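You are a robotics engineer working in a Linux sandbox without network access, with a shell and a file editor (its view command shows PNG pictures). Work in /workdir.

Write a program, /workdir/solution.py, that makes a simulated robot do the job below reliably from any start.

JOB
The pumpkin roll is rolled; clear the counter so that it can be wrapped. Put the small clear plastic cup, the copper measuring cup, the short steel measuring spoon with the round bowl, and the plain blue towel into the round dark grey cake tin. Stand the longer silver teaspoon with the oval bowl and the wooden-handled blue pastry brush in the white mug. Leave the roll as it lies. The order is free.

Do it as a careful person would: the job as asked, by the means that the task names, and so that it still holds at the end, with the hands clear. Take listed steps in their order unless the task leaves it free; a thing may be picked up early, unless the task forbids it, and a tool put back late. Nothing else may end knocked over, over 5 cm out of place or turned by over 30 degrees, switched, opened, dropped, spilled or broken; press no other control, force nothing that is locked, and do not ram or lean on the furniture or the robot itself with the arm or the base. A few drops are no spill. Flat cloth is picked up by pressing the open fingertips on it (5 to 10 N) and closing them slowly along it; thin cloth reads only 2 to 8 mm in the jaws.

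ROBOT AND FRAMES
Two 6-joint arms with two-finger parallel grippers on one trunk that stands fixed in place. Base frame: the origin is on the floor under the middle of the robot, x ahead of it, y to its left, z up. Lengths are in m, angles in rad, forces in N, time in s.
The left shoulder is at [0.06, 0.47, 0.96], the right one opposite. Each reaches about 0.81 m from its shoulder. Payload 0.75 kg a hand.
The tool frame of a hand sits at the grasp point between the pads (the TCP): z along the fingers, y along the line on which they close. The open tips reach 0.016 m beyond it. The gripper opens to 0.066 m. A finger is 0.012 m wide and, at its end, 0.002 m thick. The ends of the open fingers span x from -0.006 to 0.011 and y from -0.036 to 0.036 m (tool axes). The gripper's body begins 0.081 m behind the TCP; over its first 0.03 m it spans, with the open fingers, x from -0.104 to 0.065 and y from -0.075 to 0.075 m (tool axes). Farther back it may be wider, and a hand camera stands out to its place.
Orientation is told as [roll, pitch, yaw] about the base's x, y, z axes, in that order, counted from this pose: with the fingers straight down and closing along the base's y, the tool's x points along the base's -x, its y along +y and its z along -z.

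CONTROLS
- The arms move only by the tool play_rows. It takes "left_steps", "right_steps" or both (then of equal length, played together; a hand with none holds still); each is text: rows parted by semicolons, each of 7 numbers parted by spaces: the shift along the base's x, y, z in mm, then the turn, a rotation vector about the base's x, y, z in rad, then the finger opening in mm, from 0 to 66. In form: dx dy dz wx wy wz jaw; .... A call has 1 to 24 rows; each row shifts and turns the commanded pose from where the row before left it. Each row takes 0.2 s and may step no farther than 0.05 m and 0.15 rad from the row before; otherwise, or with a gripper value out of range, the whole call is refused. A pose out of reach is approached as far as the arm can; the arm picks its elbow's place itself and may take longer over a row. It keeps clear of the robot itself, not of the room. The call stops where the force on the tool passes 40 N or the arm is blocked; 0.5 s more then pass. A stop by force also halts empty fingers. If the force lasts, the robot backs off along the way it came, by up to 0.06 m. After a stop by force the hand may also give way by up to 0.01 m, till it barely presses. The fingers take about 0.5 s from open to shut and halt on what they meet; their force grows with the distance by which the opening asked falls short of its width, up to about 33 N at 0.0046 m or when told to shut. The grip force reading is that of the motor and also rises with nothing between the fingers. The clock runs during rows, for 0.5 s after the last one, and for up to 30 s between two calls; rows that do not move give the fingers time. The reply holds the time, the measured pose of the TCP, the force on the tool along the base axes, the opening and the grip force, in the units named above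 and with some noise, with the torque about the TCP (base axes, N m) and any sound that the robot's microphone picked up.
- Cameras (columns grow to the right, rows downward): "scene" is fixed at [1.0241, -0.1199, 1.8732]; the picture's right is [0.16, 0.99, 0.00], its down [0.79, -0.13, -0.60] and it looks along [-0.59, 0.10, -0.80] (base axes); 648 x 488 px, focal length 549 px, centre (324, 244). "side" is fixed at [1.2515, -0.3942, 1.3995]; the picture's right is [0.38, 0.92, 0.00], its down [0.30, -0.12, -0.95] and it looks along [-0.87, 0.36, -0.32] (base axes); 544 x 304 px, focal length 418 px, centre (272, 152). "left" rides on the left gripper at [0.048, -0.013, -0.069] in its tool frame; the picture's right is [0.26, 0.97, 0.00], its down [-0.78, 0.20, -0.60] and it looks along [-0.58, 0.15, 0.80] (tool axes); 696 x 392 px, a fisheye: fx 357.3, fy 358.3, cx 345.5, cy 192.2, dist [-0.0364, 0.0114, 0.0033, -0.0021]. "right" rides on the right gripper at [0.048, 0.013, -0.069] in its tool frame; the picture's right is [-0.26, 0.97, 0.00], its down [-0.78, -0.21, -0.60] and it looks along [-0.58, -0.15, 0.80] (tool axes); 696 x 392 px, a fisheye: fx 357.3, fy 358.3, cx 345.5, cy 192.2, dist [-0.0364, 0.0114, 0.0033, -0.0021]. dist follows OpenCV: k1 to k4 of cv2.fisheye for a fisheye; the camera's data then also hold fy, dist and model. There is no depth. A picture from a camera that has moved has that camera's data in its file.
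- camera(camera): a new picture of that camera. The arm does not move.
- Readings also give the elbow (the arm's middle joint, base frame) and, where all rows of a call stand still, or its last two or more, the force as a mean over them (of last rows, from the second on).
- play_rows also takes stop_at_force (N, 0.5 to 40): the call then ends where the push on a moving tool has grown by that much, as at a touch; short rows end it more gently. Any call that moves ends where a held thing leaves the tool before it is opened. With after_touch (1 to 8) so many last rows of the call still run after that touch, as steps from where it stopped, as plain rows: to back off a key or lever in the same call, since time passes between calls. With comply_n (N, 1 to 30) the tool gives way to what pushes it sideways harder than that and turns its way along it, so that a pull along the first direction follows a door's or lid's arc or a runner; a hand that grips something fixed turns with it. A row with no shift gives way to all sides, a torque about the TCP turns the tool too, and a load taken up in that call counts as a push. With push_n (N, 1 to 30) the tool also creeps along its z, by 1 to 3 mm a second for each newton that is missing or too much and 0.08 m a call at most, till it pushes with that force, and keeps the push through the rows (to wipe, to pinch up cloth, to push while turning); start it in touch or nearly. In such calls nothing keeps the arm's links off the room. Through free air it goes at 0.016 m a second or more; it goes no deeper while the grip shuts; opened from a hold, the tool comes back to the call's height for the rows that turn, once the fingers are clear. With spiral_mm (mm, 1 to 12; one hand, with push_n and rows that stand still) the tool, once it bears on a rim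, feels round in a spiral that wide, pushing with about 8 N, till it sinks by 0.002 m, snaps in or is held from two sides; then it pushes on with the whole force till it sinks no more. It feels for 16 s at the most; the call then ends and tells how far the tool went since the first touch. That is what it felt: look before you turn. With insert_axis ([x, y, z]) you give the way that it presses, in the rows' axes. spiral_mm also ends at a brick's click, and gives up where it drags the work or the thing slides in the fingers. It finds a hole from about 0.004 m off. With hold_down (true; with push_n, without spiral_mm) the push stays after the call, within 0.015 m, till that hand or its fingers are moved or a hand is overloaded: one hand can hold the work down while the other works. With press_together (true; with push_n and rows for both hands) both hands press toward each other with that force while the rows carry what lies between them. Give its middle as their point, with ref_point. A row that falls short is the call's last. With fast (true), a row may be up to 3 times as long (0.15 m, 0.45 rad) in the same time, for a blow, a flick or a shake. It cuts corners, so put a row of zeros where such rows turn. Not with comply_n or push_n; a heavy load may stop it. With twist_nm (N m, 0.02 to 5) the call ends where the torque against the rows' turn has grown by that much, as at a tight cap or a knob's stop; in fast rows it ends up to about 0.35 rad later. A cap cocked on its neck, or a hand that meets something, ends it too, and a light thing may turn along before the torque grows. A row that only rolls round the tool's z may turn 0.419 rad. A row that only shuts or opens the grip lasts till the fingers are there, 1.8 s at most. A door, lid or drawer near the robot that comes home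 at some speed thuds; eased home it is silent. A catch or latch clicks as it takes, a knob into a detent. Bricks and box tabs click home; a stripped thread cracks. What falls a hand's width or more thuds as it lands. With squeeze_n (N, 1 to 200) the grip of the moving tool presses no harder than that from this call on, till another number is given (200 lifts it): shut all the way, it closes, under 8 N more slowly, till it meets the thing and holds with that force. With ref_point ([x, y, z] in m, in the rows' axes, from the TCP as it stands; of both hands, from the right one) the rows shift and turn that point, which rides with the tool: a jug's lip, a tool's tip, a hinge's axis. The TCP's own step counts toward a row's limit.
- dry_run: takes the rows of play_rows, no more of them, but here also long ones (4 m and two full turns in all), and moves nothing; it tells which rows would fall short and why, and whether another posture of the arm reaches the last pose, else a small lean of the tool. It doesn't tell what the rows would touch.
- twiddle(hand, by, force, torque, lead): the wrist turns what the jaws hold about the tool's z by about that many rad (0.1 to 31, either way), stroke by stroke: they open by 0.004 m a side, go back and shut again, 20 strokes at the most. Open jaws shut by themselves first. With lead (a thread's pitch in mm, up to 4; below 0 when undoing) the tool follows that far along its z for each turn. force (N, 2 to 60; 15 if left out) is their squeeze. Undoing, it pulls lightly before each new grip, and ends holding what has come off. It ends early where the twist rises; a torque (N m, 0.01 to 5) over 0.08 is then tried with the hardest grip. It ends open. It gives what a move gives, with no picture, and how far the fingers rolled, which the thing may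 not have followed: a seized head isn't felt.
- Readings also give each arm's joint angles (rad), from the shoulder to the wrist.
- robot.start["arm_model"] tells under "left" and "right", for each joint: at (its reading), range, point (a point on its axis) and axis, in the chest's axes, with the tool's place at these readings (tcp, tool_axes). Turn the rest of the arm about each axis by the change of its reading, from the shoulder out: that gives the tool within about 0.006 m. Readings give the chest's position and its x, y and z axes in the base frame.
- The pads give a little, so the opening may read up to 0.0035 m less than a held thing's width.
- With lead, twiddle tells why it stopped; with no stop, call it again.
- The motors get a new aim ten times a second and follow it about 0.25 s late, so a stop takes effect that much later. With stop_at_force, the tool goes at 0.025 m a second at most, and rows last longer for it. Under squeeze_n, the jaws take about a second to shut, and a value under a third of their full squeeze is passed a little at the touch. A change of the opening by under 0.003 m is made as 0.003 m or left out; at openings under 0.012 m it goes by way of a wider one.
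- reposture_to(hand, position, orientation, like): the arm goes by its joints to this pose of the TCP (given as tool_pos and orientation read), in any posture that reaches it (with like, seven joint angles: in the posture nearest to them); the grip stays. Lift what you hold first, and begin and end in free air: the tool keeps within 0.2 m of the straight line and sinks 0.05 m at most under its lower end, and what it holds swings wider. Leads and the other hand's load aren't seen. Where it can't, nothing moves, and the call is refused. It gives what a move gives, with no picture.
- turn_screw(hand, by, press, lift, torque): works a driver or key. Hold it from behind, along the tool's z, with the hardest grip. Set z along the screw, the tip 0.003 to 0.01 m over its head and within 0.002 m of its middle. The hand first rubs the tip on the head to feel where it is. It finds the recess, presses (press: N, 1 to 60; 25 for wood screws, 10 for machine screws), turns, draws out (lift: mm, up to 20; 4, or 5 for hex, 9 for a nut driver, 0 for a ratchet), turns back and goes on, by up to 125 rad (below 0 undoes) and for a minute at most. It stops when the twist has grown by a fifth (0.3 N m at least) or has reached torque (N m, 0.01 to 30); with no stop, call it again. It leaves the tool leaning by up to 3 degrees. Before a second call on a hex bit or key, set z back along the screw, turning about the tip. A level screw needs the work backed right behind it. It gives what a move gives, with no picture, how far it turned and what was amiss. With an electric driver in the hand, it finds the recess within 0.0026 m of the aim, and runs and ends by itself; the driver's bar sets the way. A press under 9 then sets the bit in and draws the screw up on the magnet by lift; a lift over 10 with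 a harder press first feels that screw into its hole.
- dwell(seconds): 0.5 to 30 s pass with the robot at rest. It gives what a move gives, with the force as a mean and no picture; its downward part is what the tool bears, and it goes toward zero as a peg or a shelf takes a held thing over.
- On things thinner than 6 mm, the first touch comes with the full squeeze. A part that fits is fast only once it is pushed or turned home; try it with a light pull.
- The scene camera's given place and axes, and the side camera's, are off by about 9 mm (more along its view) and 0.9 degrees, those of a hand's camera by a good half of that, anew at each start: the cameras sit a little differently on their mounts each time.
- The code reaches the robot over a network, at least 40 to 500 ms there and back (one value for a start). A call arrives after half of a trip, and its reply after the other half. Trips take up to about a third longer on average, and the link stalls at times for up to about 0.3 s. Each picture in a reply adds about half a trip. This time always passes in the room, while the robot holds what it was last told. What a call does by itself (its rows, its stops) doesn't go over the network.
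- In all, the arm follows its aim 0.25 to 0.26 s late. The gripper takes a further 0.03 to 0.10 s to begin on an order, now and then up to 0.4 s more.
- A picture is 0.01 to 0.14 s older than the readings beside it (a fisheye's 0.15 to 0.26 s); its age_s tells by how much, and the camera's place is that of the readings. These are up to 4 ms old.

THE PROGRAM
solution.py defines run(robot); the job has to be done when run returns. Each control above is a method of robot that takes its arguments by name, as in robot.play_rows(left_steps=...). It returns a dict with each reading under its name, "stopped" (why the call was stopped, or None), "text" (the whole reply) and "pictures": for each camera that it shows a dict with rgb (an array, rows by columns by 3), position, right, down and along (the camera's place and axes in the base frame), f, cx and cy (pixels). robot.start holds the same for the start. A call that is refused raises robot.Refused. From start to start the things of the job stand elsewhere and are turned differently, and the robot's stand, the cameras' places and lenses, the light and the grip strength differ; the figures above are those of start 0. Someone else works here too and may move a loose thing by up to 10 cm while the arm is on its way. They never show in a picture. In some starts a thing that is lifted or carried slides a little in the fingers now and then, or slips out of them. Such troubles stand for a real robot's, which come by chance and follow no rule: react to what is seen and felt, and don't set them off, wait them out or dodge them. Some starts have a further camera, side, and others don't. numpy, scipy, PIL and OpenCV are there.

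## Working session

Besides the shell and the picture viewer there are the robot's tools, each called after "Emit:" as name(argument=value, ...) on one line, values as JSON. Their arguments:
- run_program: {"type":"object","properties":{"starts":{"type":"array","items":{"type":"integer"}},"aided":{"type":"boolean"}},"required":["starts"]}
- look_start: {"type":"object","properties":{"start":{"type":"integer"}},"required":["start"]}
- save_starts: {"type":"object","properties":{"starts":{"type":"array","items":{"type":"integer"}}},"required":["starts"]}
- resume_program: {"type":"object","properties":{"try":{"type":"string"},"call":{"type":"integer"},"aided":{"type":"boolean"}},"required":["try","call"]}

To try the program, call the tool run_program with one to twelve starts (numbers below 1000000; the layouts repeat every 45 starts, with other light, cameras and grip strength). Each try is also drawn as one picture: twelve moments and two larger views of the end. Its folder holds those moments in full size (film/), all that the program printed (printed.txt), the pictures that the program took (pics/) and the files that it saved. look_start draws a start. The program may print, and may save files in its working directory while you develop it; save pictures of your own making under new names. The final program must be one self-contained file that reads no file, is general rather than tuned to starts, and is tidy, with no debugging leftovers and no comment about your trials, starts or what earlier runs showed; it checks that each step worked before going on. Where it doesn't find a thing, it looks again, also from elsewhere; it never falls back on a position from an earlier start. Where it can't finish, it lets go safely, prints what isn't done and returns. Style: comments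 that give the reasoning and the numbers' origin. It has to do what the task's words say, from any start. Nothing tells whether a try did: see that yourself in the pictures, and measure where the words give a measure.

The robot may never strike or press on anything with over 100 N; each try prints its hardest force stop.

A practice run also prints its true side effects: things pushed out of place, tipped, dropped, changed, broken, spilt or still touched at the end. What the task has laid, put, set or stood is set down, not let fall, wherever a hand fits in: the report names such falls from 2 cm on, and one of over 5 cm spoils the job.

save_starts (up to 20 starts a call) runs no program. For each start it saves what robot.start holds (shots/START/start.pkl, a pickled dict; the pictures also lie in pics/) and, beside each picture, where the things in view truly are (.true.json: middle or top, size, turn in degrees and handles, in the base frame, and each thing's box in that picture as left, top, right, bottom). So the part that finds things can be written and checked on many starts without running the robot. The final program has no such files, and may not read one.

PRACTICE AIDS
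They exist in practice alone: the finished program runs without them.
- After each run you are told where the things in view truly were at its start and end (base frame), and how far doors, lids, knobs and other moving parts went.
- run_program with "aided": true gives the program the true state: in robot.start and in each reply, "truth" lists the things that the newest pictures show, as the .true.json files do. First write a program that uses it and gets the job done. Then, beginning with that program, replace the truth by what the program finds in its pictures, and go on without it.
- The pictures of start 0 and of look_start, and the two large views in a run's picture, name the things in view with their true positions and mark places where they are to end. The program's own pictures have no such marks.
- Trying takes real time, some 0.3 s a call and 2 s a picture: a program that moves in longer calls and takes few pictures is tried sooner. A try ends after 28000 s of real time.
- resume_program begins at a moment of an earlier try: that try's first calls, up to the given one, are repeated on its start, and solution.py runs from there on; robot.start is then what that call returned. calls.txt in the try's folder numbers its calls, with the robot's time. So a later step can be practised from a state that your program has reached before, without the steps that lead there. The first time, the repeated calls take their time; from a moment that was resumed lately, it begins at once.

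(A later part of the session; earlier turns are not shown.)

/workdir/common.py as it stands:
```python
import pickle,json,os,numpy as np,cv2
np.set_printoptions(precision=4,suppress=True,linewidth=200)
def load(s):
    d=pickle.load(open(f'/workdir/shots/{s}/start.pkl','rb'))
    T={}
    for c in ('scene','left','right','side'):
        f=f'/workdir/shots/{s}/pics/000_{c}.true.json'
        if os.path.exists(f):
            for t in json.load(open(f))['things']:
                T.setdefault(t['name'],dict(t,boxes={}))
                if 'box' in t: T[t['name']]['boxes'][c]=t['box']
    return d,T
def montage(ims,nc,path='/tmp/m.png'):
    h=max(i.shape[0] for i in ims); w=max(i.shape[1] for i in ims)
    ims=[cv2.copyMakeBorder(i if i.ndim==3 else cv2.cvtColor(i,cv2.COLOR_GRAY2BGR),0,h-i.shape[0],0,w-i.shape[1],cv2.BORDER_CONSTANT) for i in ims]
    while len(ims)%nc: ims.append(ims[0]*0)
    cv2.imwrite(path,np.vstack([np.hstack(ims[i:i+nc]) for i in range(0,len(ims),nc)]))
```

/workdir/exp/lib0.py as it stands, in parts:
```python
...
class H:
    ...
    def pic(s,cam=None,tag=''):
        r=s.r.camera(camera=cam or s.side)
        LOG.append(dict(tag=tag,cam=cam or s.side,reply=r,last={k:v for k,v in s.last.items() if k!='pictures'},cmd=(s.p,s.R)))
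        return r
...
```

Emit:
run_program(starts=[0,4], aided=true)

```text
start 0: the program ran to its end; ended at 40 s after 36 calls; force stops 0; side effects: none; picture: runs/003_start0/film.png
truly, at the start (base frame, m): small clear cup middle [0.595, 0.117, 0.936], turned 132.0 degrees; cake tin middle [0.505, 0.3, 0.947], turned 90.0 degrees; copper measuring cup middle [0.618, 0.079, 0.925], turned 78.0 degrees; steel measuring spoon middle [0.5, 0.134, 0.917], turned 90.0 degrees; plain tea towel middle [0.519, 0.51, 0.912], its own corners [[0.621, 0.429, 0.91], [0.622, 0.435, 0.912], [0.614, 0.433, 0.914], [0.612, 0.431, 0.916]], 26% lying open; teaspoon middle [0.4, 0.08, 0.917], turned -180.0 degrees; mug middle [0.61, -0.032, 0.957], turned -171.0 degrees; pastry brush middle [0.43, 0.01, 0.916], turned 180.0 degrees; dial middle [0.56, -0.31, 0.958], turned to 0.0 degrees (shut 0.0, open 355.0); kitchen timer middle [0.56, -0.31, 0.927], turned 100.0 degrees; stand mixer speed dial middle [0.625, -0.667, 1.198], turned to 0.0 degrees (shut 0.0, open 120.0); kitchen scale middle [0.64, -0.46, 0.919], turned 90.0 degrees; left sink cover middle [0.62, 0.307, 0.903], turned 90.0 degrees
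truly, at the end (base frame, m): small clear cup middle [0.595, 0.117, 0.936], turned 132.0 degrees; cake tin middle [0.505, 0.3, 0.947], turned 90.0 degrees; copper measuring cup middle [0.618, 0.079, 0.925], turned 78.0 degrees; steel measuring spoon middle [0.5, 0.134, 0.917], turned 90.0 degrees; plain tea towel middle [0.519, 0.51, 0.912], its own corners [[0.621, 0.429, 0.91], [0.622, 0.435, 0.912], [0.614, 0.433, 0.914], [0.612, 0.431, 0.916]], 26% lying open; teaspoon middle [0.4, 0.08, 0.917], turned -180.0 degrees; mug middle [0.61, -0.032, 0.957], turned -171.0 degrees; pastry brush middle [0.43, 0.01, 0.916], turned 180.0 degrees; pumpkin roll middle [0.53, 0.681, 0.945]; right sink cover middle [0.62, 0.603, 0.903], turned 90.0 degrees; left sink cover middle [0.62, 0.307, 0.903], turned 90.0 degrees; dial middle [0.56, -0.31, 0.958], turned to 0.0 degrees (shut 0.0, open 355.0); steel handled bowl middle [0.478, 0.85, 0.984], turned -110.0 degrees; kitchen timer middle [0.56, -0.31, 0.927], turned 100.0 degrees; stand mixer speed dial middle [0.625, -0.667, 1.198], turned to 0.0 degrees (shut 0.0, open 120.0); kitchen scale middle [0.64, -0.46, 0.919], turned 90.0 degrees
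truly, parts that move: dial turns from 0 (shut) to 355 (open) degrees: 0 at the start, 0 to 0 on the way, 0 at the end; stand mixer speed dial turns from 0 (shut) to 120 (open) degrees: 0 at the start, 0 to 0 on the way, 0 at the end
 0.9s
1 t 4.2 cmd [0.4  0.12 1.08] err mm [-20.1  16.3  11.9] deg [-0.7 -4.   7.7] F [18.7, -18.2, 7.8] open 0.0661 0.0 q [0.791, 0.641, 0.0, 0.51, 0.047, 2.185, 0.339] None [] 0.6s
2 t 6.5 cmd [0.4  0.1  1.08] err mm [-20.8  16.7  12.6] deg [ 1.1 -4.5  7.3] F [18.5, -21.7, 11.9] open 0.0661 0.1 q [0.867, 0.442, 0.0, 0.838, -0.075, 1.829, 0.974] None [] 0.9s
3 t 10.6 cmd [0.4  0.1  1.08] err mm [-25.3  20.9  27.9] deg [-5.4  1.5  7.9] F [-15.1, 14.2, -11.8] open 0.0661 0.0 q [0.803, 0.41, 0.0, 0.838, 0.082, 1.836, -0.606] None [] 1.7s
4 t 14.3 cmd [0.47 0.13 1.12] err mm [-20.   15.9  10.6] deg [-2.   9.8  5.2] F [8.6, -7.6, 0.4] open 0.0661 0.0 q [0.667, 0.354, 0.0, 0.881, 0.066, 1.581, -1.911] None [] 1.4s
5 t 17.0 cmd [0.52 0.12 1.1 ] err mm [-25.5  19.2  29. ] deg [-0.2  8.4  6.3] F [3.6, -2.6, 6.9] open 0.0661 0.1 q [0.653, 0.37, 0.0, 0.908, -0.003, 1.368, -2.705] None [] 1.3s
6 t 21.4 cmd [0.45 0.15 1.12] err mm [-19.3  16.   11.7] deg [-5.3  4.   6.4] F [16.7, -12.2, 7.7] open 0.0661 0.1 q [0.649, 0.372, 0.0, 0.826, 0.091, 1.765, -0.862] None [] 1.8s
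7 t 24.4 cmd [0.5197 0.1479 1.085 ] err mm [-24.1  18.2  14.9] deg [-4.9 -0.8  6.3] F [4.7, -4.4, 2.4] open 0.0661 0.1 q [0.6, 0.346, 0.0, 1.021, 0.021, 1.365, 0.112] None [] 1.2s
8 t 26.2 cmd [0.5525 0.1249 1.035 ] err mm [-25.   20.3  15.8] deg [-6.1 -0.4  6.2] F [10.7, -7.4, 6.1] open 0.0661 0.1 q [0.6, 0.347, 0.0, 1.241, 0.024, 0.962, 0.112] None [] 0.8s
9 t 27.8 cmd [0.5689 0.1134 1.005 ] err mm [-27.3  22.4  28.2] deg [-7.5 -1.3  5.8] F [-1.8, 1.0, 3.7] open 0.0661 0.0 q [0.6, 0.351, 0.0, 1.34, 0.03, 0.745, 0.106] None [] 0.7s
10 t 30.4 cmd [0.5361 0.1364 1.125 ] err mm [-22.   17.1   8.2] deg [-5.7  0.1  5.9] F [-3.1, 1.3, -9.3] open 0.0661 0.0 q [0.6, 0.33, 0.0, 0.984, 0.024, 1.246, 0.113] None [] 0.9s
11 t 33.6 cmd [0.4  0.4  1.15] err mm [-19.5  18.4  22.5] deg [-0.8 -4.4  7.6] F [15.8, -3.5, 8.4] open 0.0661 0.1 q [0.162, -0.099, 0.0, 1.306, -0.003, 1.861, 0.293] None [] 1.4s
12 t 35.8 cmd [0.45 0.48 1.05] err mm [-27.2  19.7  31.8] deg [-0.9 -5.6  7.7] F [0.1, -0.4, 5.7] open 0.0661 0.1 q [-0.093, -0.049, 0.0, 1.56, 0.017, 1.532, 0.044] None [] 1.0s
 t 38.0 cmd [0.45 0.48 1.05] err mm [-27.   20.8  29.6] deg [-0.9 -5.7  7.8] F [2.0, 0.2, 6.3] open 0.0 22.6 q [-0.094, -0.049, 0.0, 1.566, 0.017, 1.525, 0.042] None [] 0.9s
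 t 40.0 cmd [0.45 0.48 1.05] err mm [-27.1  20.8  29.1] deg [-0.9 -5.6  7.8] F [1.7, 0.4, 5.4] open 0.03 0.0 q [-0.094, -0.047, 0.0, 1.567, 0.017, 1.525, 0.042] None [] 0.7s

start 4: the program ran to its end; ended at 40 s after 36 calls; force stops 0; side effects: none; picture: runs/003_start4/film.png
truly, at the start (base frame, m): small clear cup middle [0.545, 0.167, 0.936], turned 132.0 degrees; cake tin middle [0.455, 0.35, 0.947], turned 90.0 degrees; copper measuring cup middle [0.568, 0.129, 0.925], turned 78.0 degrees; steel measuring spoon middle [0.45, 0.184, 0.917], turned 90.0 degrees; plain tea towel middle [0.469, 0.56, 0.912], its own corners [[0.571, 0.479, 0.91], [0.572, 0.485, 0.912], [0.564, 0.483, 0.914], [0.562, 0.481, 0.916]], 26% lying open; teaspoon middle [0.35, 0.13, 0.917], turned -180.0 degrees; mug middle [0.578, -0.095, 0.957], turned -95.0 degrees; pastry brush middle [0.435, 0.028, 0.916], turned -15.0 degrees; stand mixer speed dial middle [0.575, -0.617, 1.198], turned to 0.0 degrees (shut 0.0, open 120.0); dial middle [0.51, -0.26, 0.958], turned to 0.0 degrees (shut 0.0, open 355.0); kitchen timer middle [0.51, -0.26, 0.927], turned 100.0 degrees; kitchen scale middle [0.59, -0.41, 0.919], turned 90.0 degrees; stand mixer head middle [0.649, -0.69, 1.196], turned to -0.0 degrees (shut 0.0, open 50.0); stand mixer middle [0.66, -0.69, 1.022], turned 90.0 degrees; left sink cover middle [0.57, 0.357, 0.903], turned 90.0 degrees
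truly, at the end (base frame, m): small clear cup middle [0.545, 0.167, 0.936], turned 132.0 degrees; cake tin middle [0.455, 0.35, 0.947], turned 90.0 degrees; copper measuring cup middle [0.568, 0.129, 0.925], turned 78.0 degrees; steel measuring spoon middle [0.45, 0.184, 0.917], turned 90.0 degrees; plain tea towel middle [0.469, 0.56, 0.912], its own corners [[0.571, 0.479, 0.91], [0.572, 0.485, 0.912], [0.564, 0.483, 0.914], [0.562, 0.481, 0.916]], 26% lying open; teaspoon middle [0.35, 0.13, 0.917], turned -180.0 degrees; mug middle [0.578, -0.095, 0.957], turned -95.0 degrees; pastry brush middle [0.435, 0.028, 0.916], turned -15.0 degrees; pumpkin roll middle [0.48, 0.731, 0.945]; right sink cover middle [0.57, 0.653, 0.903], turned 90.0 degrees; left sink cover middle [0.57, 0.357, 0.903], turned 90.0 degrees; stand mixer speed dial middle [0.575, -0.617, 1.198], turned to 0.0 degrees (shut 0.0, open 120.0); dial middle [0.51, -0.26, 0.958], turned to 0.0 degrees (shut 0.0, open 355.0); kitchen timer middle [0.51, -0.26, 0.927], turned 100.0 degrees; kitchen scale middle [0.59, -0.41, 0.919], turned 90.0 degrees; steel handled bowl middle [0.428, 0.9, 0.984], turned -110.0 degrees
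truly, parts that move: stand mixer speed dial turns from 0 (shut) to 120 (open) degrees: 0 at the start, 0 to 0 on the way, 0 at the end; dial turns from 0 (shut) to 355 (open) degrees: 0 at the start, 0 to 0 on the way, 0 at the end; stand mixer head turns from 0 (shut) to 50 (open) degrees: -0 at the start, -0 to -0 on the way, -0 at the end
02, 0.0, 0.92, 0.01, 1.923, 0.185] None [] 0.9s
1 t 4.8 cmd [0.35 0.17 1.08] err mm [-1.7  2.5  5.1] deg [-0.9 -0.4  0.4] F [0.4, -0.3, 3.1] open 0.066 0.2 q [0.775, 0.389, 0.0, 0.969, 0.061, 2.026, 0.209] None [] 0.7s
2 t 7.1 cmd [0.35 0.15 1.08] err mm [ -0.6   0.9 -11.1] deg [0.9 1.  0.2] F [14.7, -15.5, 8.0] open 0.066 0.0 q [0.833, 0.271, 0.0, 1.182, 0.003, 1.712, 0.834] None [] 1.3s
3 t 11.1 cmd [0.35 0.15 1.08] err mm [-1.2  1.  -4.7] deg [0.2 1.5 0.1] F [0.1, 1.0, -1.9] open 0.066 0.1 q [0.827, 0.271, 0.0, 1.162, 0.017, 1.731, -0.74] None [] 1.6s
4 t 14.6 cmd [0.42 0.18 1.12] err mm [ -0.2  -1.7 -12.6] deg [1.9 2.8 0.1] F [8.4, -7.3, 1.6] open 0.066 0.0 q [0.698, 0.113, 0.0, 1.319, -0.042, 1.335, -1.983] None [] 1.4s
5 t 17.1 cmd [0.47 0.17 1.1 ] err mm [-3.7  2.9  2.6] deg [1.3 0.8 0.6] F [0.2, -1.4, 6.6] open 0.066 0.0 q [0.651, 0.115, 0.0, 1.398, -0.056, 1.045, -2.8] None [] 1.4s
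6 t 21.5 cmd [0.4  0.2  1.12] err mm [-2.6  2.6 -0.9] deg [ 0.2  1.3 -0.5] F [-12.6, 10.5, -11.2] open 0.066 0.1 q [0.672, 0.166, 0.0, 1.168, -0.003, 1.653, -0.976] None [] 1.8s
7 t 24.4 cmd [0.4684 0.1959 1.085 ] err mm [-4.4  1.2  3.9] deg [-0.7  0.1 -0.7] F [-0.3, -1.1, 6.0] open 0.066 0.0 q [0.586, 0.209, 0.0, 1.244, 0.017, 1.333, -0.016] None [] 1.2s
8 t 26.2 cmd [0.5016 0.1736 1.035 ] err mm [-4.   3.2  1.5] deg [-0.7  0.5 -0.4] F [2.5, -1.7, 6.4] open 0.066 0.0 q [0.583, 0.237, 0.0, 1.428, 0.026, 0.955, -0.023] None [] 0.8s
9 t 27.8 cmd [0.5182 0.1624 1.005 ] err mm [-3.7  4.1  1.5] deg [-0.6  0.3 -0.3] F [1.4, -0.1, 6.4] open 0.066 0.0 q [0.583, 0.274, 0.0, 1.508, 0.024, 0.75, -0.023] None [] 0.7s
10 t 30.2 cmd [0.485  0.1847 1.125 ] err mm [  2.5   0.4 -20.6] deg [ 0.5  2.3 -0.5] F [1.5, -1.3, -7.7] open 0.066 0.1 q [0.579, 0.22, 0.0, 1.213, 0.024, 1.225, -0.021] None [] 0.9s
11 t 33.4 cmd [0.35 0.45 1.15] err mm [ 1.3  1.  -3.4] deg [-0.8  0.8  0. ] F [5.1, -0.8, -0.8] open 0.066 0.1 q [0.054, -0.178, 0.0, 1.477, 0.016, 1.857, 0.058] None [] 1.5s
12 t 35.5 cmd [0.4  0.53 1.05] err mm [-3.9  2.5  5.1] deg [-0.9 -0.4 -0. ] F [0.9, -0.6, 5.3] open 0.066 0.1 q [-0.194, -0.059, 0.0, 1.658, 0.016, 1.541, -0.195] None [] 0.9s
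 t 37.7 cmd [0.4  0.53 1.05] err mm [-4.1  2.9  3.4] deg [-0.9 -0.3 -0. ] F [2.3, -0.7, 5.2] open 0.0 23.1 q [-0.195, -0.059, 0.0, 1.663, 0.016, 1.536, -0.195] None [] 0.9s
 t 40.1 cmd [0.4  0.53 1.05] err mm [-4.1  3.   3.3] deg [-0.9 -0.3 -0. ] F [0.1, -1.0, -0.8] open 0.03 0.1 q [-0.195, -0.059, 0.0, 1.663, 0.016, 1.536, -0.195] None [] 0.8s
```

```bash
cd /workdir; ls runs/003_start0 runs/003_start0/*/ | head -70; head -60 runs/003_start0/printed.txt; head -c 1800 runs/003_start0/calls.txt; python3 - <<'E'
from common import *
L=pickle.load(open('runs/003_start4/log.pkl','rb'))['log']
montage([l['reply']['pictures'][l['cam']]['rgb'][:,:,::-1].copy() for l in L if l['cam']=='left'][1:],3)
print(L[3]['reply']['truth'])
E
```

```text
runs/003_start0:
calls.txt
film
film.png
log.pkl
pics
printed.txt
solution.py

runs/003_start0/film/:
00_0s.png
01_7s.png
02_7s.png
03_11s.png
04_17s.png
05_24s.png
06_24s.png
07_28s.png
08_34s.png
09_40s.png
10_40s.png
11_40s.png

runs/003_start0/pics/:
000_left.json
000_left.png
000_right.json
000_right.png
000_scene.json
000_scene.png
000_side.json
000_side.png
002_left.json
002_left.png
004_left.json
004_left.png
006_left.json
006_left.png
009_left.json
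009_left.png
011_left.json
011_left.png
012_scene.json
012_scene.png
013_side.json
013_side.png
015_left.json
015_left.png
018_left.json
018_left.png
020_left.json
020_left.png
023_left.json
023_left.png
025_left.json
025_left.png
027_left.json
027_left.png
028_scene.json
028_scene.png
029_side.json
029_side.png
031_left.json
031_left.png
034_left.json
034_left.png
036_left.json
036_left.png
038_left.json
038_left.png
 t 0.8 cmd [0.2956 0.1943 1.1936] err mm [ 0.2  0.2 -0.8] deg [ 0.1 -0.1 -0. ] F [-6.6, 9.1, -14.4] open 0.0661 0.1 q [0.862, 0.141, 0.0, 0.929, 0.0, 2.08, 0.86] None [] 0.4s
time: 0.8
left_tool_pos: [0.2958, 0.1945, 1.1928]
left_orientation: [0.007, 0.005, -0.002]
left_force: [-6.6, 9.1, -14.4]
left_ft_torque: [-0.32, -0.11, -0.02]
left_opening: 0.0661
left_grasp_force: 0.1
left_joint angles: [0.862, 0.141, 0.0, 0.929, 0.0, 2.08, 0.86]
left_elbow: [0.1262, 0.393, 1.2491]
right_tool_pos: [0.3005, -0.4703, 1.1581]
right_orientation: [-0.002, 0.007, 0.0]
right_force: [-1.4, -0.1, -2.1]
right_ft_torque: [0.12, -0.34, 0.09]
right_opening: 0.0661
right_grasp_force: 0.0
right_joint angles: [0.0, -0.335, 0.0, 1.583, -0.002, 1.901, -0.002]
right_elbow: [0.0179, -0.4703, 1.2629]
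left joints allow a turn about the tool's z of: [3.84, -2.094]
chest position: [0.0001, 0.0, 0.96]
chest axes: [[1.0, 0.0, 0.0], [0.0, 1.0, 0.0], [0.0, 0.0, 1.0]]
taken dict_keys(['stopped', 'text', 'taken', 'truth', 'pictures'])
0 t 2.6 cmd [0.42 0.12 1.13] err mm [-25.7  13.1  12.6] deg [-1.6 -0.9  8.1] F [-13.3, 12.9, -19.9] open 0.0661 0.1 q [0.787, 0.632, 0.0, 0.314, 0.007, 2.166, 0.321] None [] 0.9s
1 t 4.2 cmd [0.4  0.12 1.08] err mm [-20.1  16.3  11.9] deg [-0.7 -4.   7.7] F [18.7, -18.2, 7.8] open 0.0661 0.0 q [0.791, 0.641, 0.0, 0.51, 0.047, 2.185, 0.339] None [] 0.6s
2 t 6.5 cmd [0.4  0.1  1.08] err mm [-20.8  16.7  12.6] deg [ 1.1 -4.5  7.3] F [18.5, -21.7, 11.9] open 0.0661 0.1 q [0.867, 0.442, 0.0, 0.838, -0.075, 1.829, 0.974] None [] 0.9s
3 t 10.6 cmd [0.4  0.1  1.08] err mm [-25.3  20.9  27.9] deg [-5.4  1.5  7.9] F [-15.1, 14.2, -11.8] open 0.0661 0.0 q [0.803, 0.41, 0.0, 0.838, 0.082, 1.836, -0.606] None [] 1.7s
4 t 14.3 cmd [0.47 0.13 1.12] err mm [-20.   15.9  10.6] deg [-2.   9.8  5.2] F [8.6, -7.6, 0.4] open 0.0661 0.0 q [0.667, 0.354, 0.0, 0.881, 0.066, 1.581, -1.911] None [] 1.4s
5 t 17.0 cmd [0.52 0.12 1.1 ] err mm [-25.5  19.2  29. ] deg [-0.2  8.4  6.3] F [3.6, -2.6, 6.9] open 0.0661 0.1 q [0.653, 0.37, 0.0, 0.908, -0.003, 1.368, -2.705] None [] 1.3s
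6 t 21.4 cmd [0.45 0.15 1.12] err mm [-19.3  16.   11.7] deg [-5.3  4.   6.4] F [16.7, -12.2, 7.7] open 0.0661 0.1 q [0.649, 0.372, 0.0, 0.826, 0.091, 1.765, -0.862] None [] 1.8s
7 t 24.4 cmd [0.5197 0.1479 1.085 ] err mm [-24.1  18.2  14.9] deg [-4.9 -0.8  6.3] F [4.7, -4.4, 2.4] open 0.0661 0.1 q [0.6, 0.346, 0.0, 1.021, 0.021, 1.365, 0.112] None [] 1.2s
8 t 26.2 cmd [0.5525 0.1249 1.035 ] err mm [-25.   20.3  15.8] deg [-6.1 -0.4  6.2] F [10.7, -7.4, 6.1] open 0.0661 0.1 q [0.6, 0.347, 0.0, 1.241, 0.024, 0.962, 0.112] None [] 0.8s
9 t 27.8 cmd [0.5689 0.1134 1.005 ] err mm [-27.3  22.4  28.2] deg [-7.5 -1.3  5.8] F [-1.8, 1.0, 3.7] open 0.0661 0.0 q [0.6, 0.351, 0.0, 1.34, 0.03, 0.745, 0.106] None [] 0.7s
10 t 30.4 cmd [0.5361 0.1364 1.125 ] err mm [-22.   17.1   8.2] deg [-5.7  0.1  5.9] F [-3.1, 1.3, -9.3] open 0.0661 0.0 q [0.6, 0.33, 0.0, 0.984, 0.024, 1.246, 0.113] None [] 0.9s
11 t 33.6 cmd [0.4  0.4  1.15] err mm [-19.5  18.4  22.5] deg [-0.8 -4.4  7.6] F [15.8, -3.5, 8.4] open 0.0661 0.1 q [0.162, -0.099, 0.0, 1.306, -0.003, 1.861, 0.293] None [] 1.4s
12 t 35.8 cmd [0.45 0.48 1.05] err mm [-27.2  19.7  31.8] deg [-0.9 -5.6  7.7] F [0.1, -0.4, 5.7] open 0.0661 0.1 q [-0.093, -0.049, 0.0, 1.56, 0.017, 1.532, 0.044] None [] 1.0s
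 t 38.0 cmd [0.45 0.48 1.05] err mm [-27.   20.8  29.6] deg [-0.9 -5.7  7.8] F [2.0, 0.2, 6.3] open 0.0 22.6 q [-0.094, -0.049, 0.0, 1.566, 0.017, 1.525, 0.042] None [] 0.9s
 t 40.0 cmd [0.45 0.48 1.05] err mm [-27.1  20.8  29.1] deg [-0.9 -5.6  7.8] F [1.7, 0.4, 5.4] open 0.03 0.0 q [-0.094, -0.047, 0.0, 1.567, 0.017, 1.525, 0.042] None [] 0.7s
1 0.8 s play_rows
2 0.9 s camera
3 2.6 s play_rows
4 2.7 s camera
5 4.2 s play_rows
6 4.3 s camera
7 6.5 s play_rows
8 6.7 s camera
9 10.6 s play_rows
10 10.7 s camera
11 10.9 s camera
12 11.1 s camera
13 14.3 s play_rows
14 14.5 s camera
15 17.0 s play_rows
16 17.1 s camera
17 21.4 s play_rows
18 21.5 s camera
19 24.4 s play_rows
20 24.5 s camera
21 26.2 s play_rows
22 26.3 s camera
23 27.8 s play_rows
24 27.9 s camera
25 28.1 s camera
26 28.3 s camera
27 30.4 s play_rows
28 30.5 s camera
29 33.6 s play_rows
30 33.7 s camera
31 35.8 s play_rows
32 35.9 s camera
33 38.0 s play_rows
34 38.1 s camera
35 40.0 s play_rows
36 40.1 s camera
[{'name': 'small clear cup', 'centre': [0.545, 0.167, 0.936], 'size': [0.061, 0.046, 0.033], 'yaw': 132.0, 'tilt': 79, 'foot_top_z': [0.9, 0.973]}, {'name': 'cake tin', 'centre': [0.455, 0.35, 0.947], 'size': [0.21, 0.207, 0.075], 'yaw': 90.0, 'tilt': 0, 'foot_top_z': [0.909, 0.985]}, {'name': 'copper measuring cup', 'centre': [0.568, 0.129, 0.925], 'size': [0.074, 0.056, 0.03], 'yaw': 78.0, 'tilt': 180, 'foot_top_z': [0.91, 0.94]}, {'name': 'steel measuring spoon', 'centre': [0.45, 0.184, 0.917], 'size': [0.084, 0.036, 0.014], 'yaw': 90.0, 'tilt': 0, 'foot_top_z': [0.91, 0.924]}, {'name': 'plain tea towel', 'centre': [0.469, 0.56, 0.912], 'corners': [[0.37, 0.641, 0.911], [0.371, 0.482, 0.911], [0.571, 0.479, 0.91], [0.568, 0.638, 0.911]], 'top_z': 0.923, 'own_corners': [[0.571, 0.479, 0.91], [0.572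, 0.485, 0.912], [0.564, 0.483, 0.914], [0.562, 0.481, 0.916]], 'lies_open': 0.26}, {'name': 'teaspoon', 'centre': [0.35, 0.13, 0.917], 'size': [0.14, 0.029, 0.014], 'yaw': -180.0, 'tilt': 0, 'foot_top_z': [0.91, 0.924], 'handles': [[0.369, 0.13, 0.917]]}, {'name': 'mug', 'centre': [0.578, -0.095, 0.957], 'size': [0.116, 0.078, 0.095], 'yaw': -95.0, 'tilt': 0, 'foot_top_z': [0.91, 1.005], 'handles': [[0.574, -0.148, 0.965]]}, {'name': 'pastry brush', 'centre': [0.435, 0.028, 0.916], 'size': [0.206, 0.036, 0.011], 'yaw': -15.0, 'tilt': 0, 'foot_top_z': [0.91, 0.921], 'handles': [[0.398, 0.038, 0.915]]}, {'name': 'stand mixer speed dial', 'centre': [0.575, -0.617, 1.198], 'handles': [[0.575, -0.619, 1.198]], 'moves': 'turns', 'axis': [0.0, -1.0, 0.0], 'pivot': [0.575, -0.628, 1.198], 'now': 0.0, 'shut_open': [0.0, 120.0]}, {'name': 'left sink cover', 'centre': [0.57, 0.357, 0.903], 'size': [0.295, 0.359, 0.012], 'yaw': 90.0, 'tilt': 0, 'foot_top_z': [0.897, 0.909]}, {'name': 'dial', 'centre': [0.51, -0.26, 0.958], 'moves': 'turns', 'axis': [0.0, 0.0, -1.0], 'pivot': [0.51, -0.26, 0.949], 'now': 0.0, 'shut_open': [0.0, 355.0]}, {'name': 'kitchen timer', 'centre': [0.51, -0.26, 0.927], 'size': [0.062, 0.062, 0.034], 'yaw': 100.0, 'tilt': 0, 'foot_top_z': [0.91, 0.944]}, {'name': 'kitchen scale', 'centre': [0.59, -0.41, 0.919], 'size': [0.17, 0.22, 0.018], 'yaw': 90.0, 'tilt': 0, 'foot_top_z': [0.91, 0.928]}, {'name': 'stand mixer head', 'centre': [0.649, -0.69, 1.196], 'handles': [[0.826, -0.69, 1.198]], 'moves': 'turns', 'axis': [0.0, -1.0, 0.0], 'pivot': [0.525, -0.69, 1.142], 'now': -0.0, 'shut_open': [0.0, 50.0]}, {'name': 'stand mixer', 'centre': [0.66, -0.69, 1.022], 'size': [0.254, 0.35, 0.224], 'yaw': 90.0, 'tilt': 0, 'foot_top_z': [0.91, 1.134]}]
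```

View /tmp/m.png

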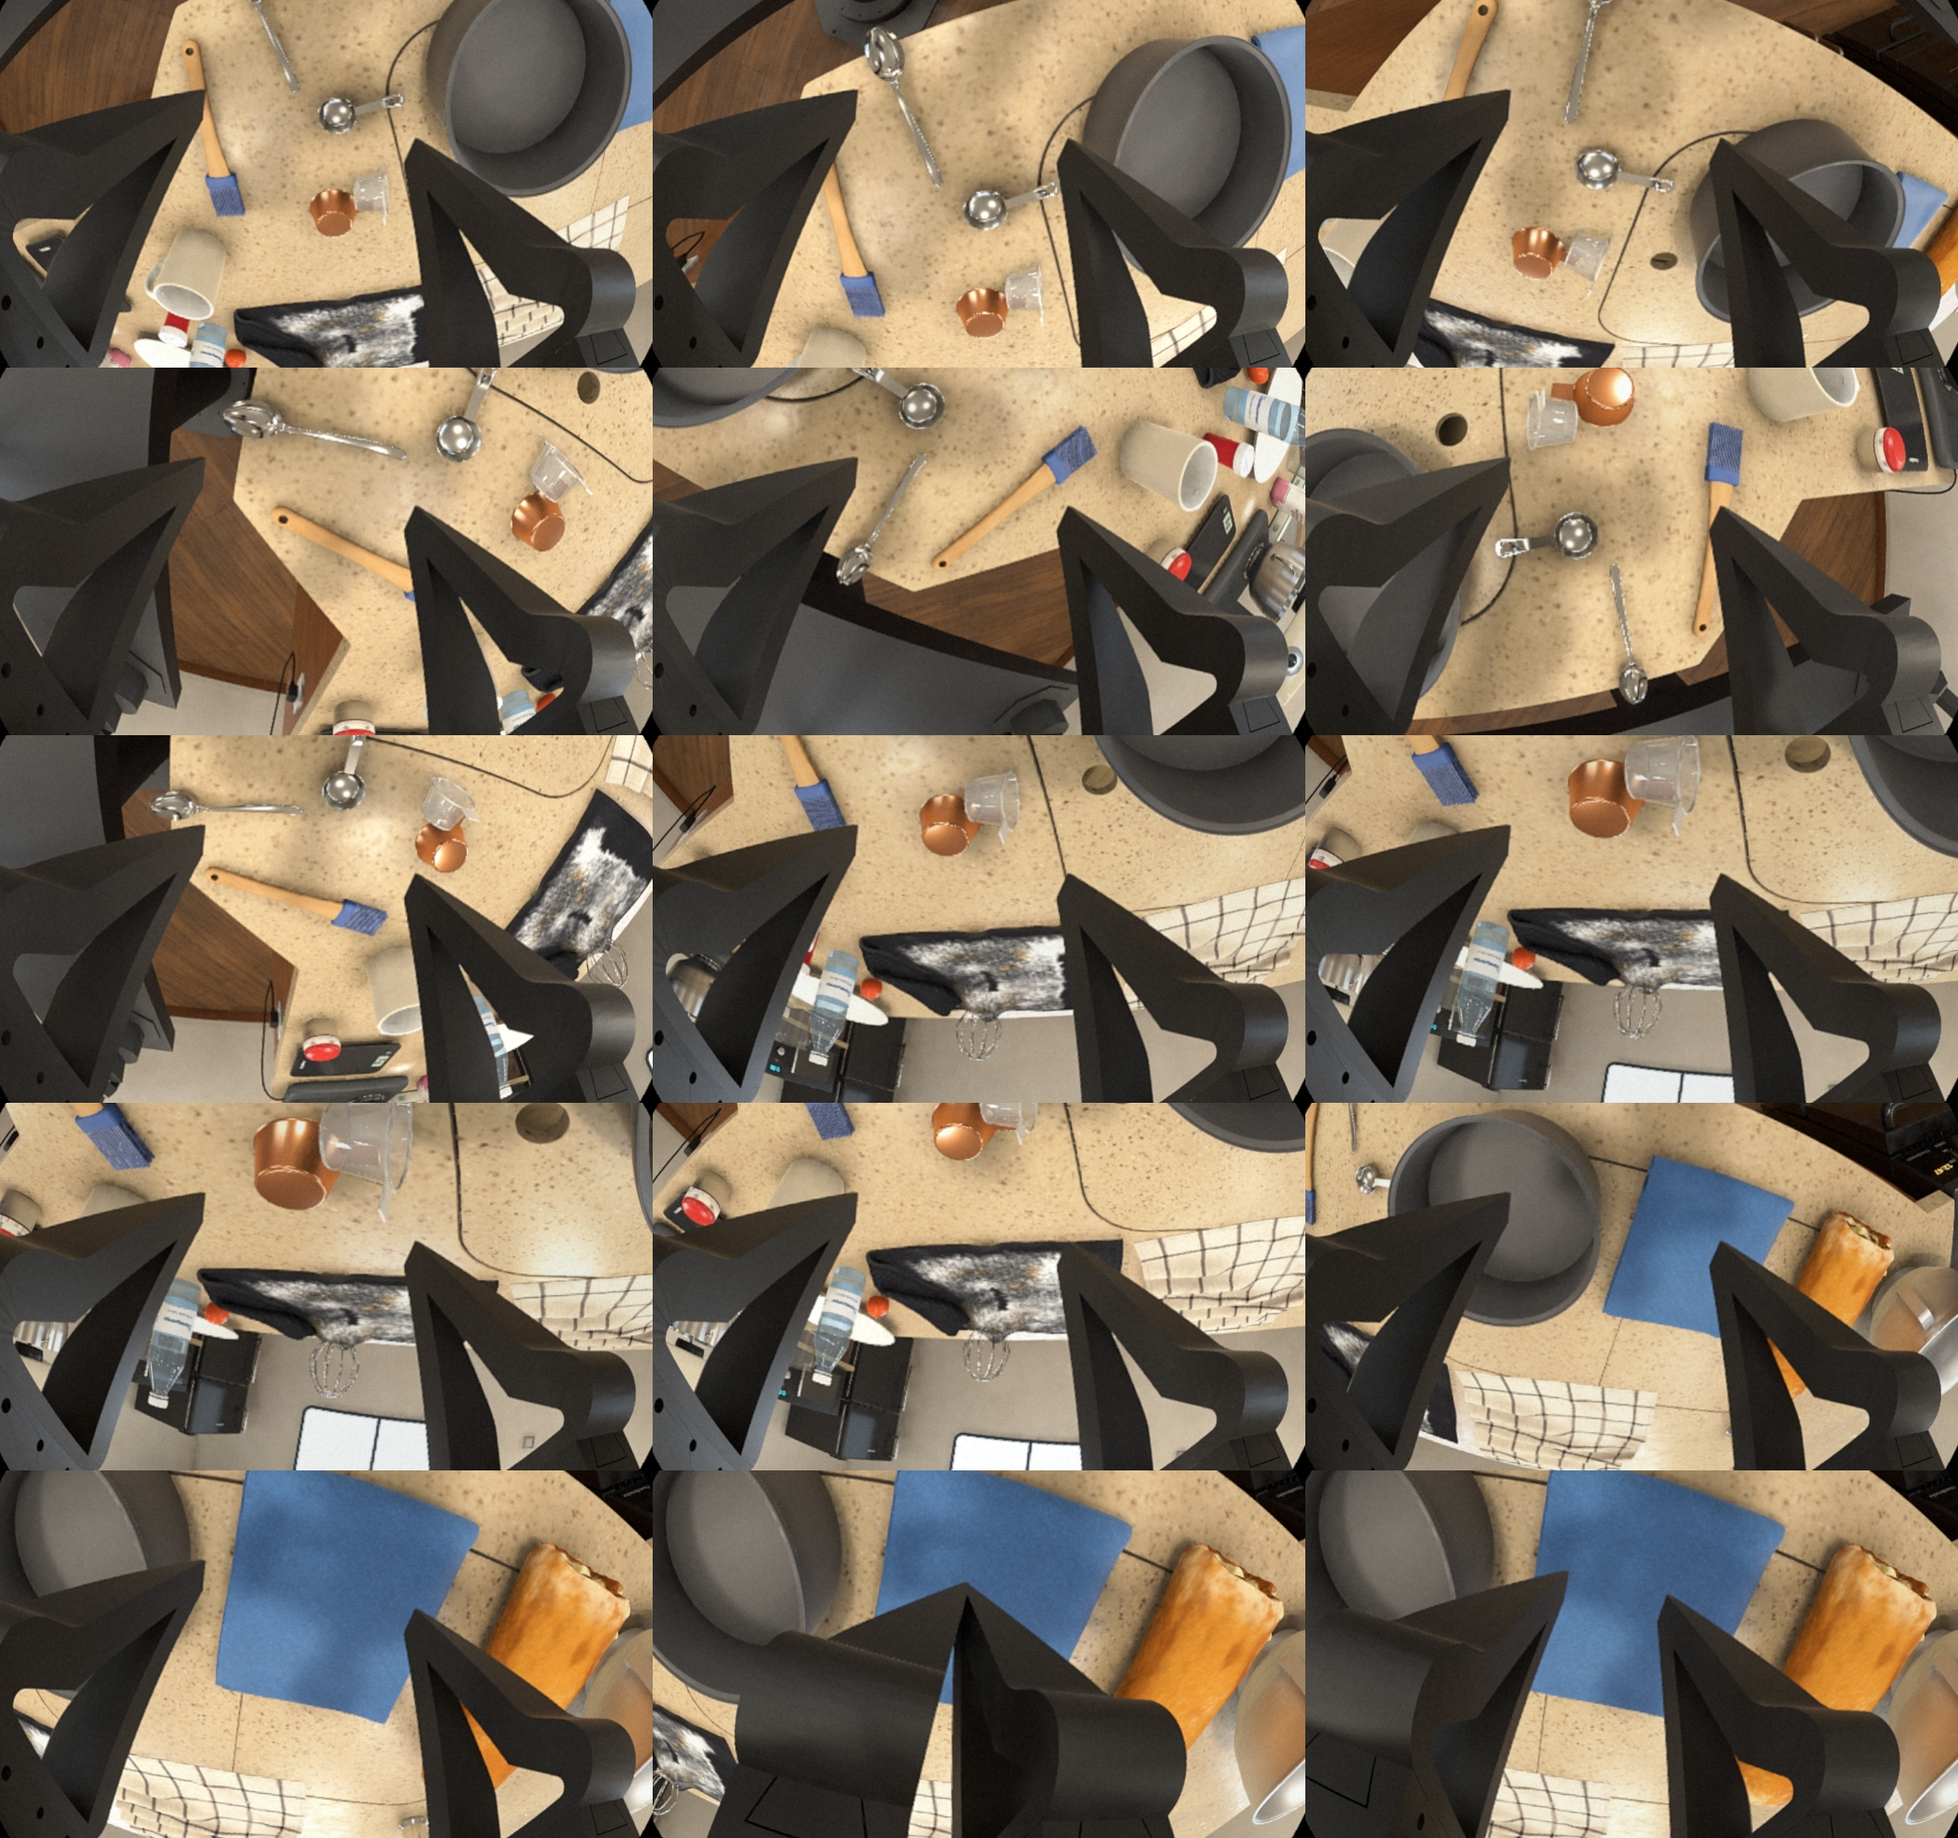

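```bash
cd /workdir; cat > geo.py <<'E'
import numpy as np, cv2
from scipy.spatial.transform import Rotation as Rot
TOP=0.91
class Cam:
    def __init__(s,pic):
        s.rgb=pic['rgb']; s.p=np.array(pic['position'],float)
        R=np.array([pic['right'],pic['down'],pic['along']],float).T
        u,_,vt=np.linalg.svd(R); s.R=u@vt
        s.p0,s.R0=s.p.copy(),s.R.copy()
        s.f=np.array([pic['f'],pic.get('fy',pic['f'])]); s.c=np.array([pic['cx'],pic['cy']])
        s.k=np.array(pic['dist']) if pic.get('model')=='fisheye' else None
    def proj(s,P,pose=None):
        p,R=pose or (s.p,s.R)
        X=(np.asarray(P)-p)@R
        if s.k is None: return X[...,:2]/X[...,2:]*s.f+s.c
        r=np.hypot(X[...,0],X[...,1])+1e-12; t=np.arctan2(r,X[...,2]); t2=np.minimum(t,1.4)**2
        d=t*(1+t2*(s.k[0]+t2*(s.k[1]+t2*(s.k[2]+t2*s.k[3]))))
        return X[...,:2]*(d/r)[...,None]*s.f+s.c
    def local(s,uv):
        x=(np.asarray(uv,float)-s.c)/s.f
        if s.k is None: v=np.concatenate([x,np.ones(x.shape[:-1]+(1,))],-1); return v/np.linalg.norm(v,axis=-1,keepdims=True)
        d=np.linalg.norm(x,axis=-1)+1e-12; t=d.copy()
        for _ in range(6):
            t2=t*t; t=d/(1+t2*(s.k[0]+t2*(s.k[1]+t2*(s.k[2]+t2*s.k[3]))))
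        return np.concatenate([x*(np.sin(t)/d)[...,None],np.cos(t)[...,None]],-1)
    def hit(s,uv,z=TOP,pose=None):
        p,R=pose or (s.p,s.R)
        v=s.local(uv)@R.T
        return p+v*((z-p[2])/v[...,2])[...,None]
    def ortho(s,box,res=0.001,z=TOP,img=None):
        x=np.arange(box[0],box[1],res); y=np.arange(box[2],box[3],res)
        P=np.stack([*np.meshgrid(x,y,indexing='ij'),np.full((len(x),len(y)),z)],-1)
        uv=s.proj(P).astype(np.float32)
        return cv2.remap(s.rgb if img is None else img,uv[...,0],uv[...,1],cv2.INTER_CUBIC)
E
python3 - <<'E'
from common import *
from geo import *
D=pickle.load(open('runs/003_start4/log.pkl','rb')); L=D['log']
cams=[Cam(D['start']['pictures']['scene'])]+[Cam(l['reply']['pictures'][l['cam']]) for l in L if l['cam']=='left'][1:]
T={t['name']:t for t in D['start']['truth']}
ims=[]
box=(.25,.75,-.15,.45)
for c in cams[:12]:
    o=c.ortho(box)[:,:,::-1].copy()
    for n,t in T.items():
        p=t['centre']; q=c.hit(c.proj(np.array(p)))
        cv2.drawMarker(o,(int((q[1]-box[2])*1000),int((q[0]-box[0])*1000)),(0,255,0),cv2.MARKER_CROSS,12)
    ims.append(o)
montage(ims,3)
E
```

```text
(no output)
```

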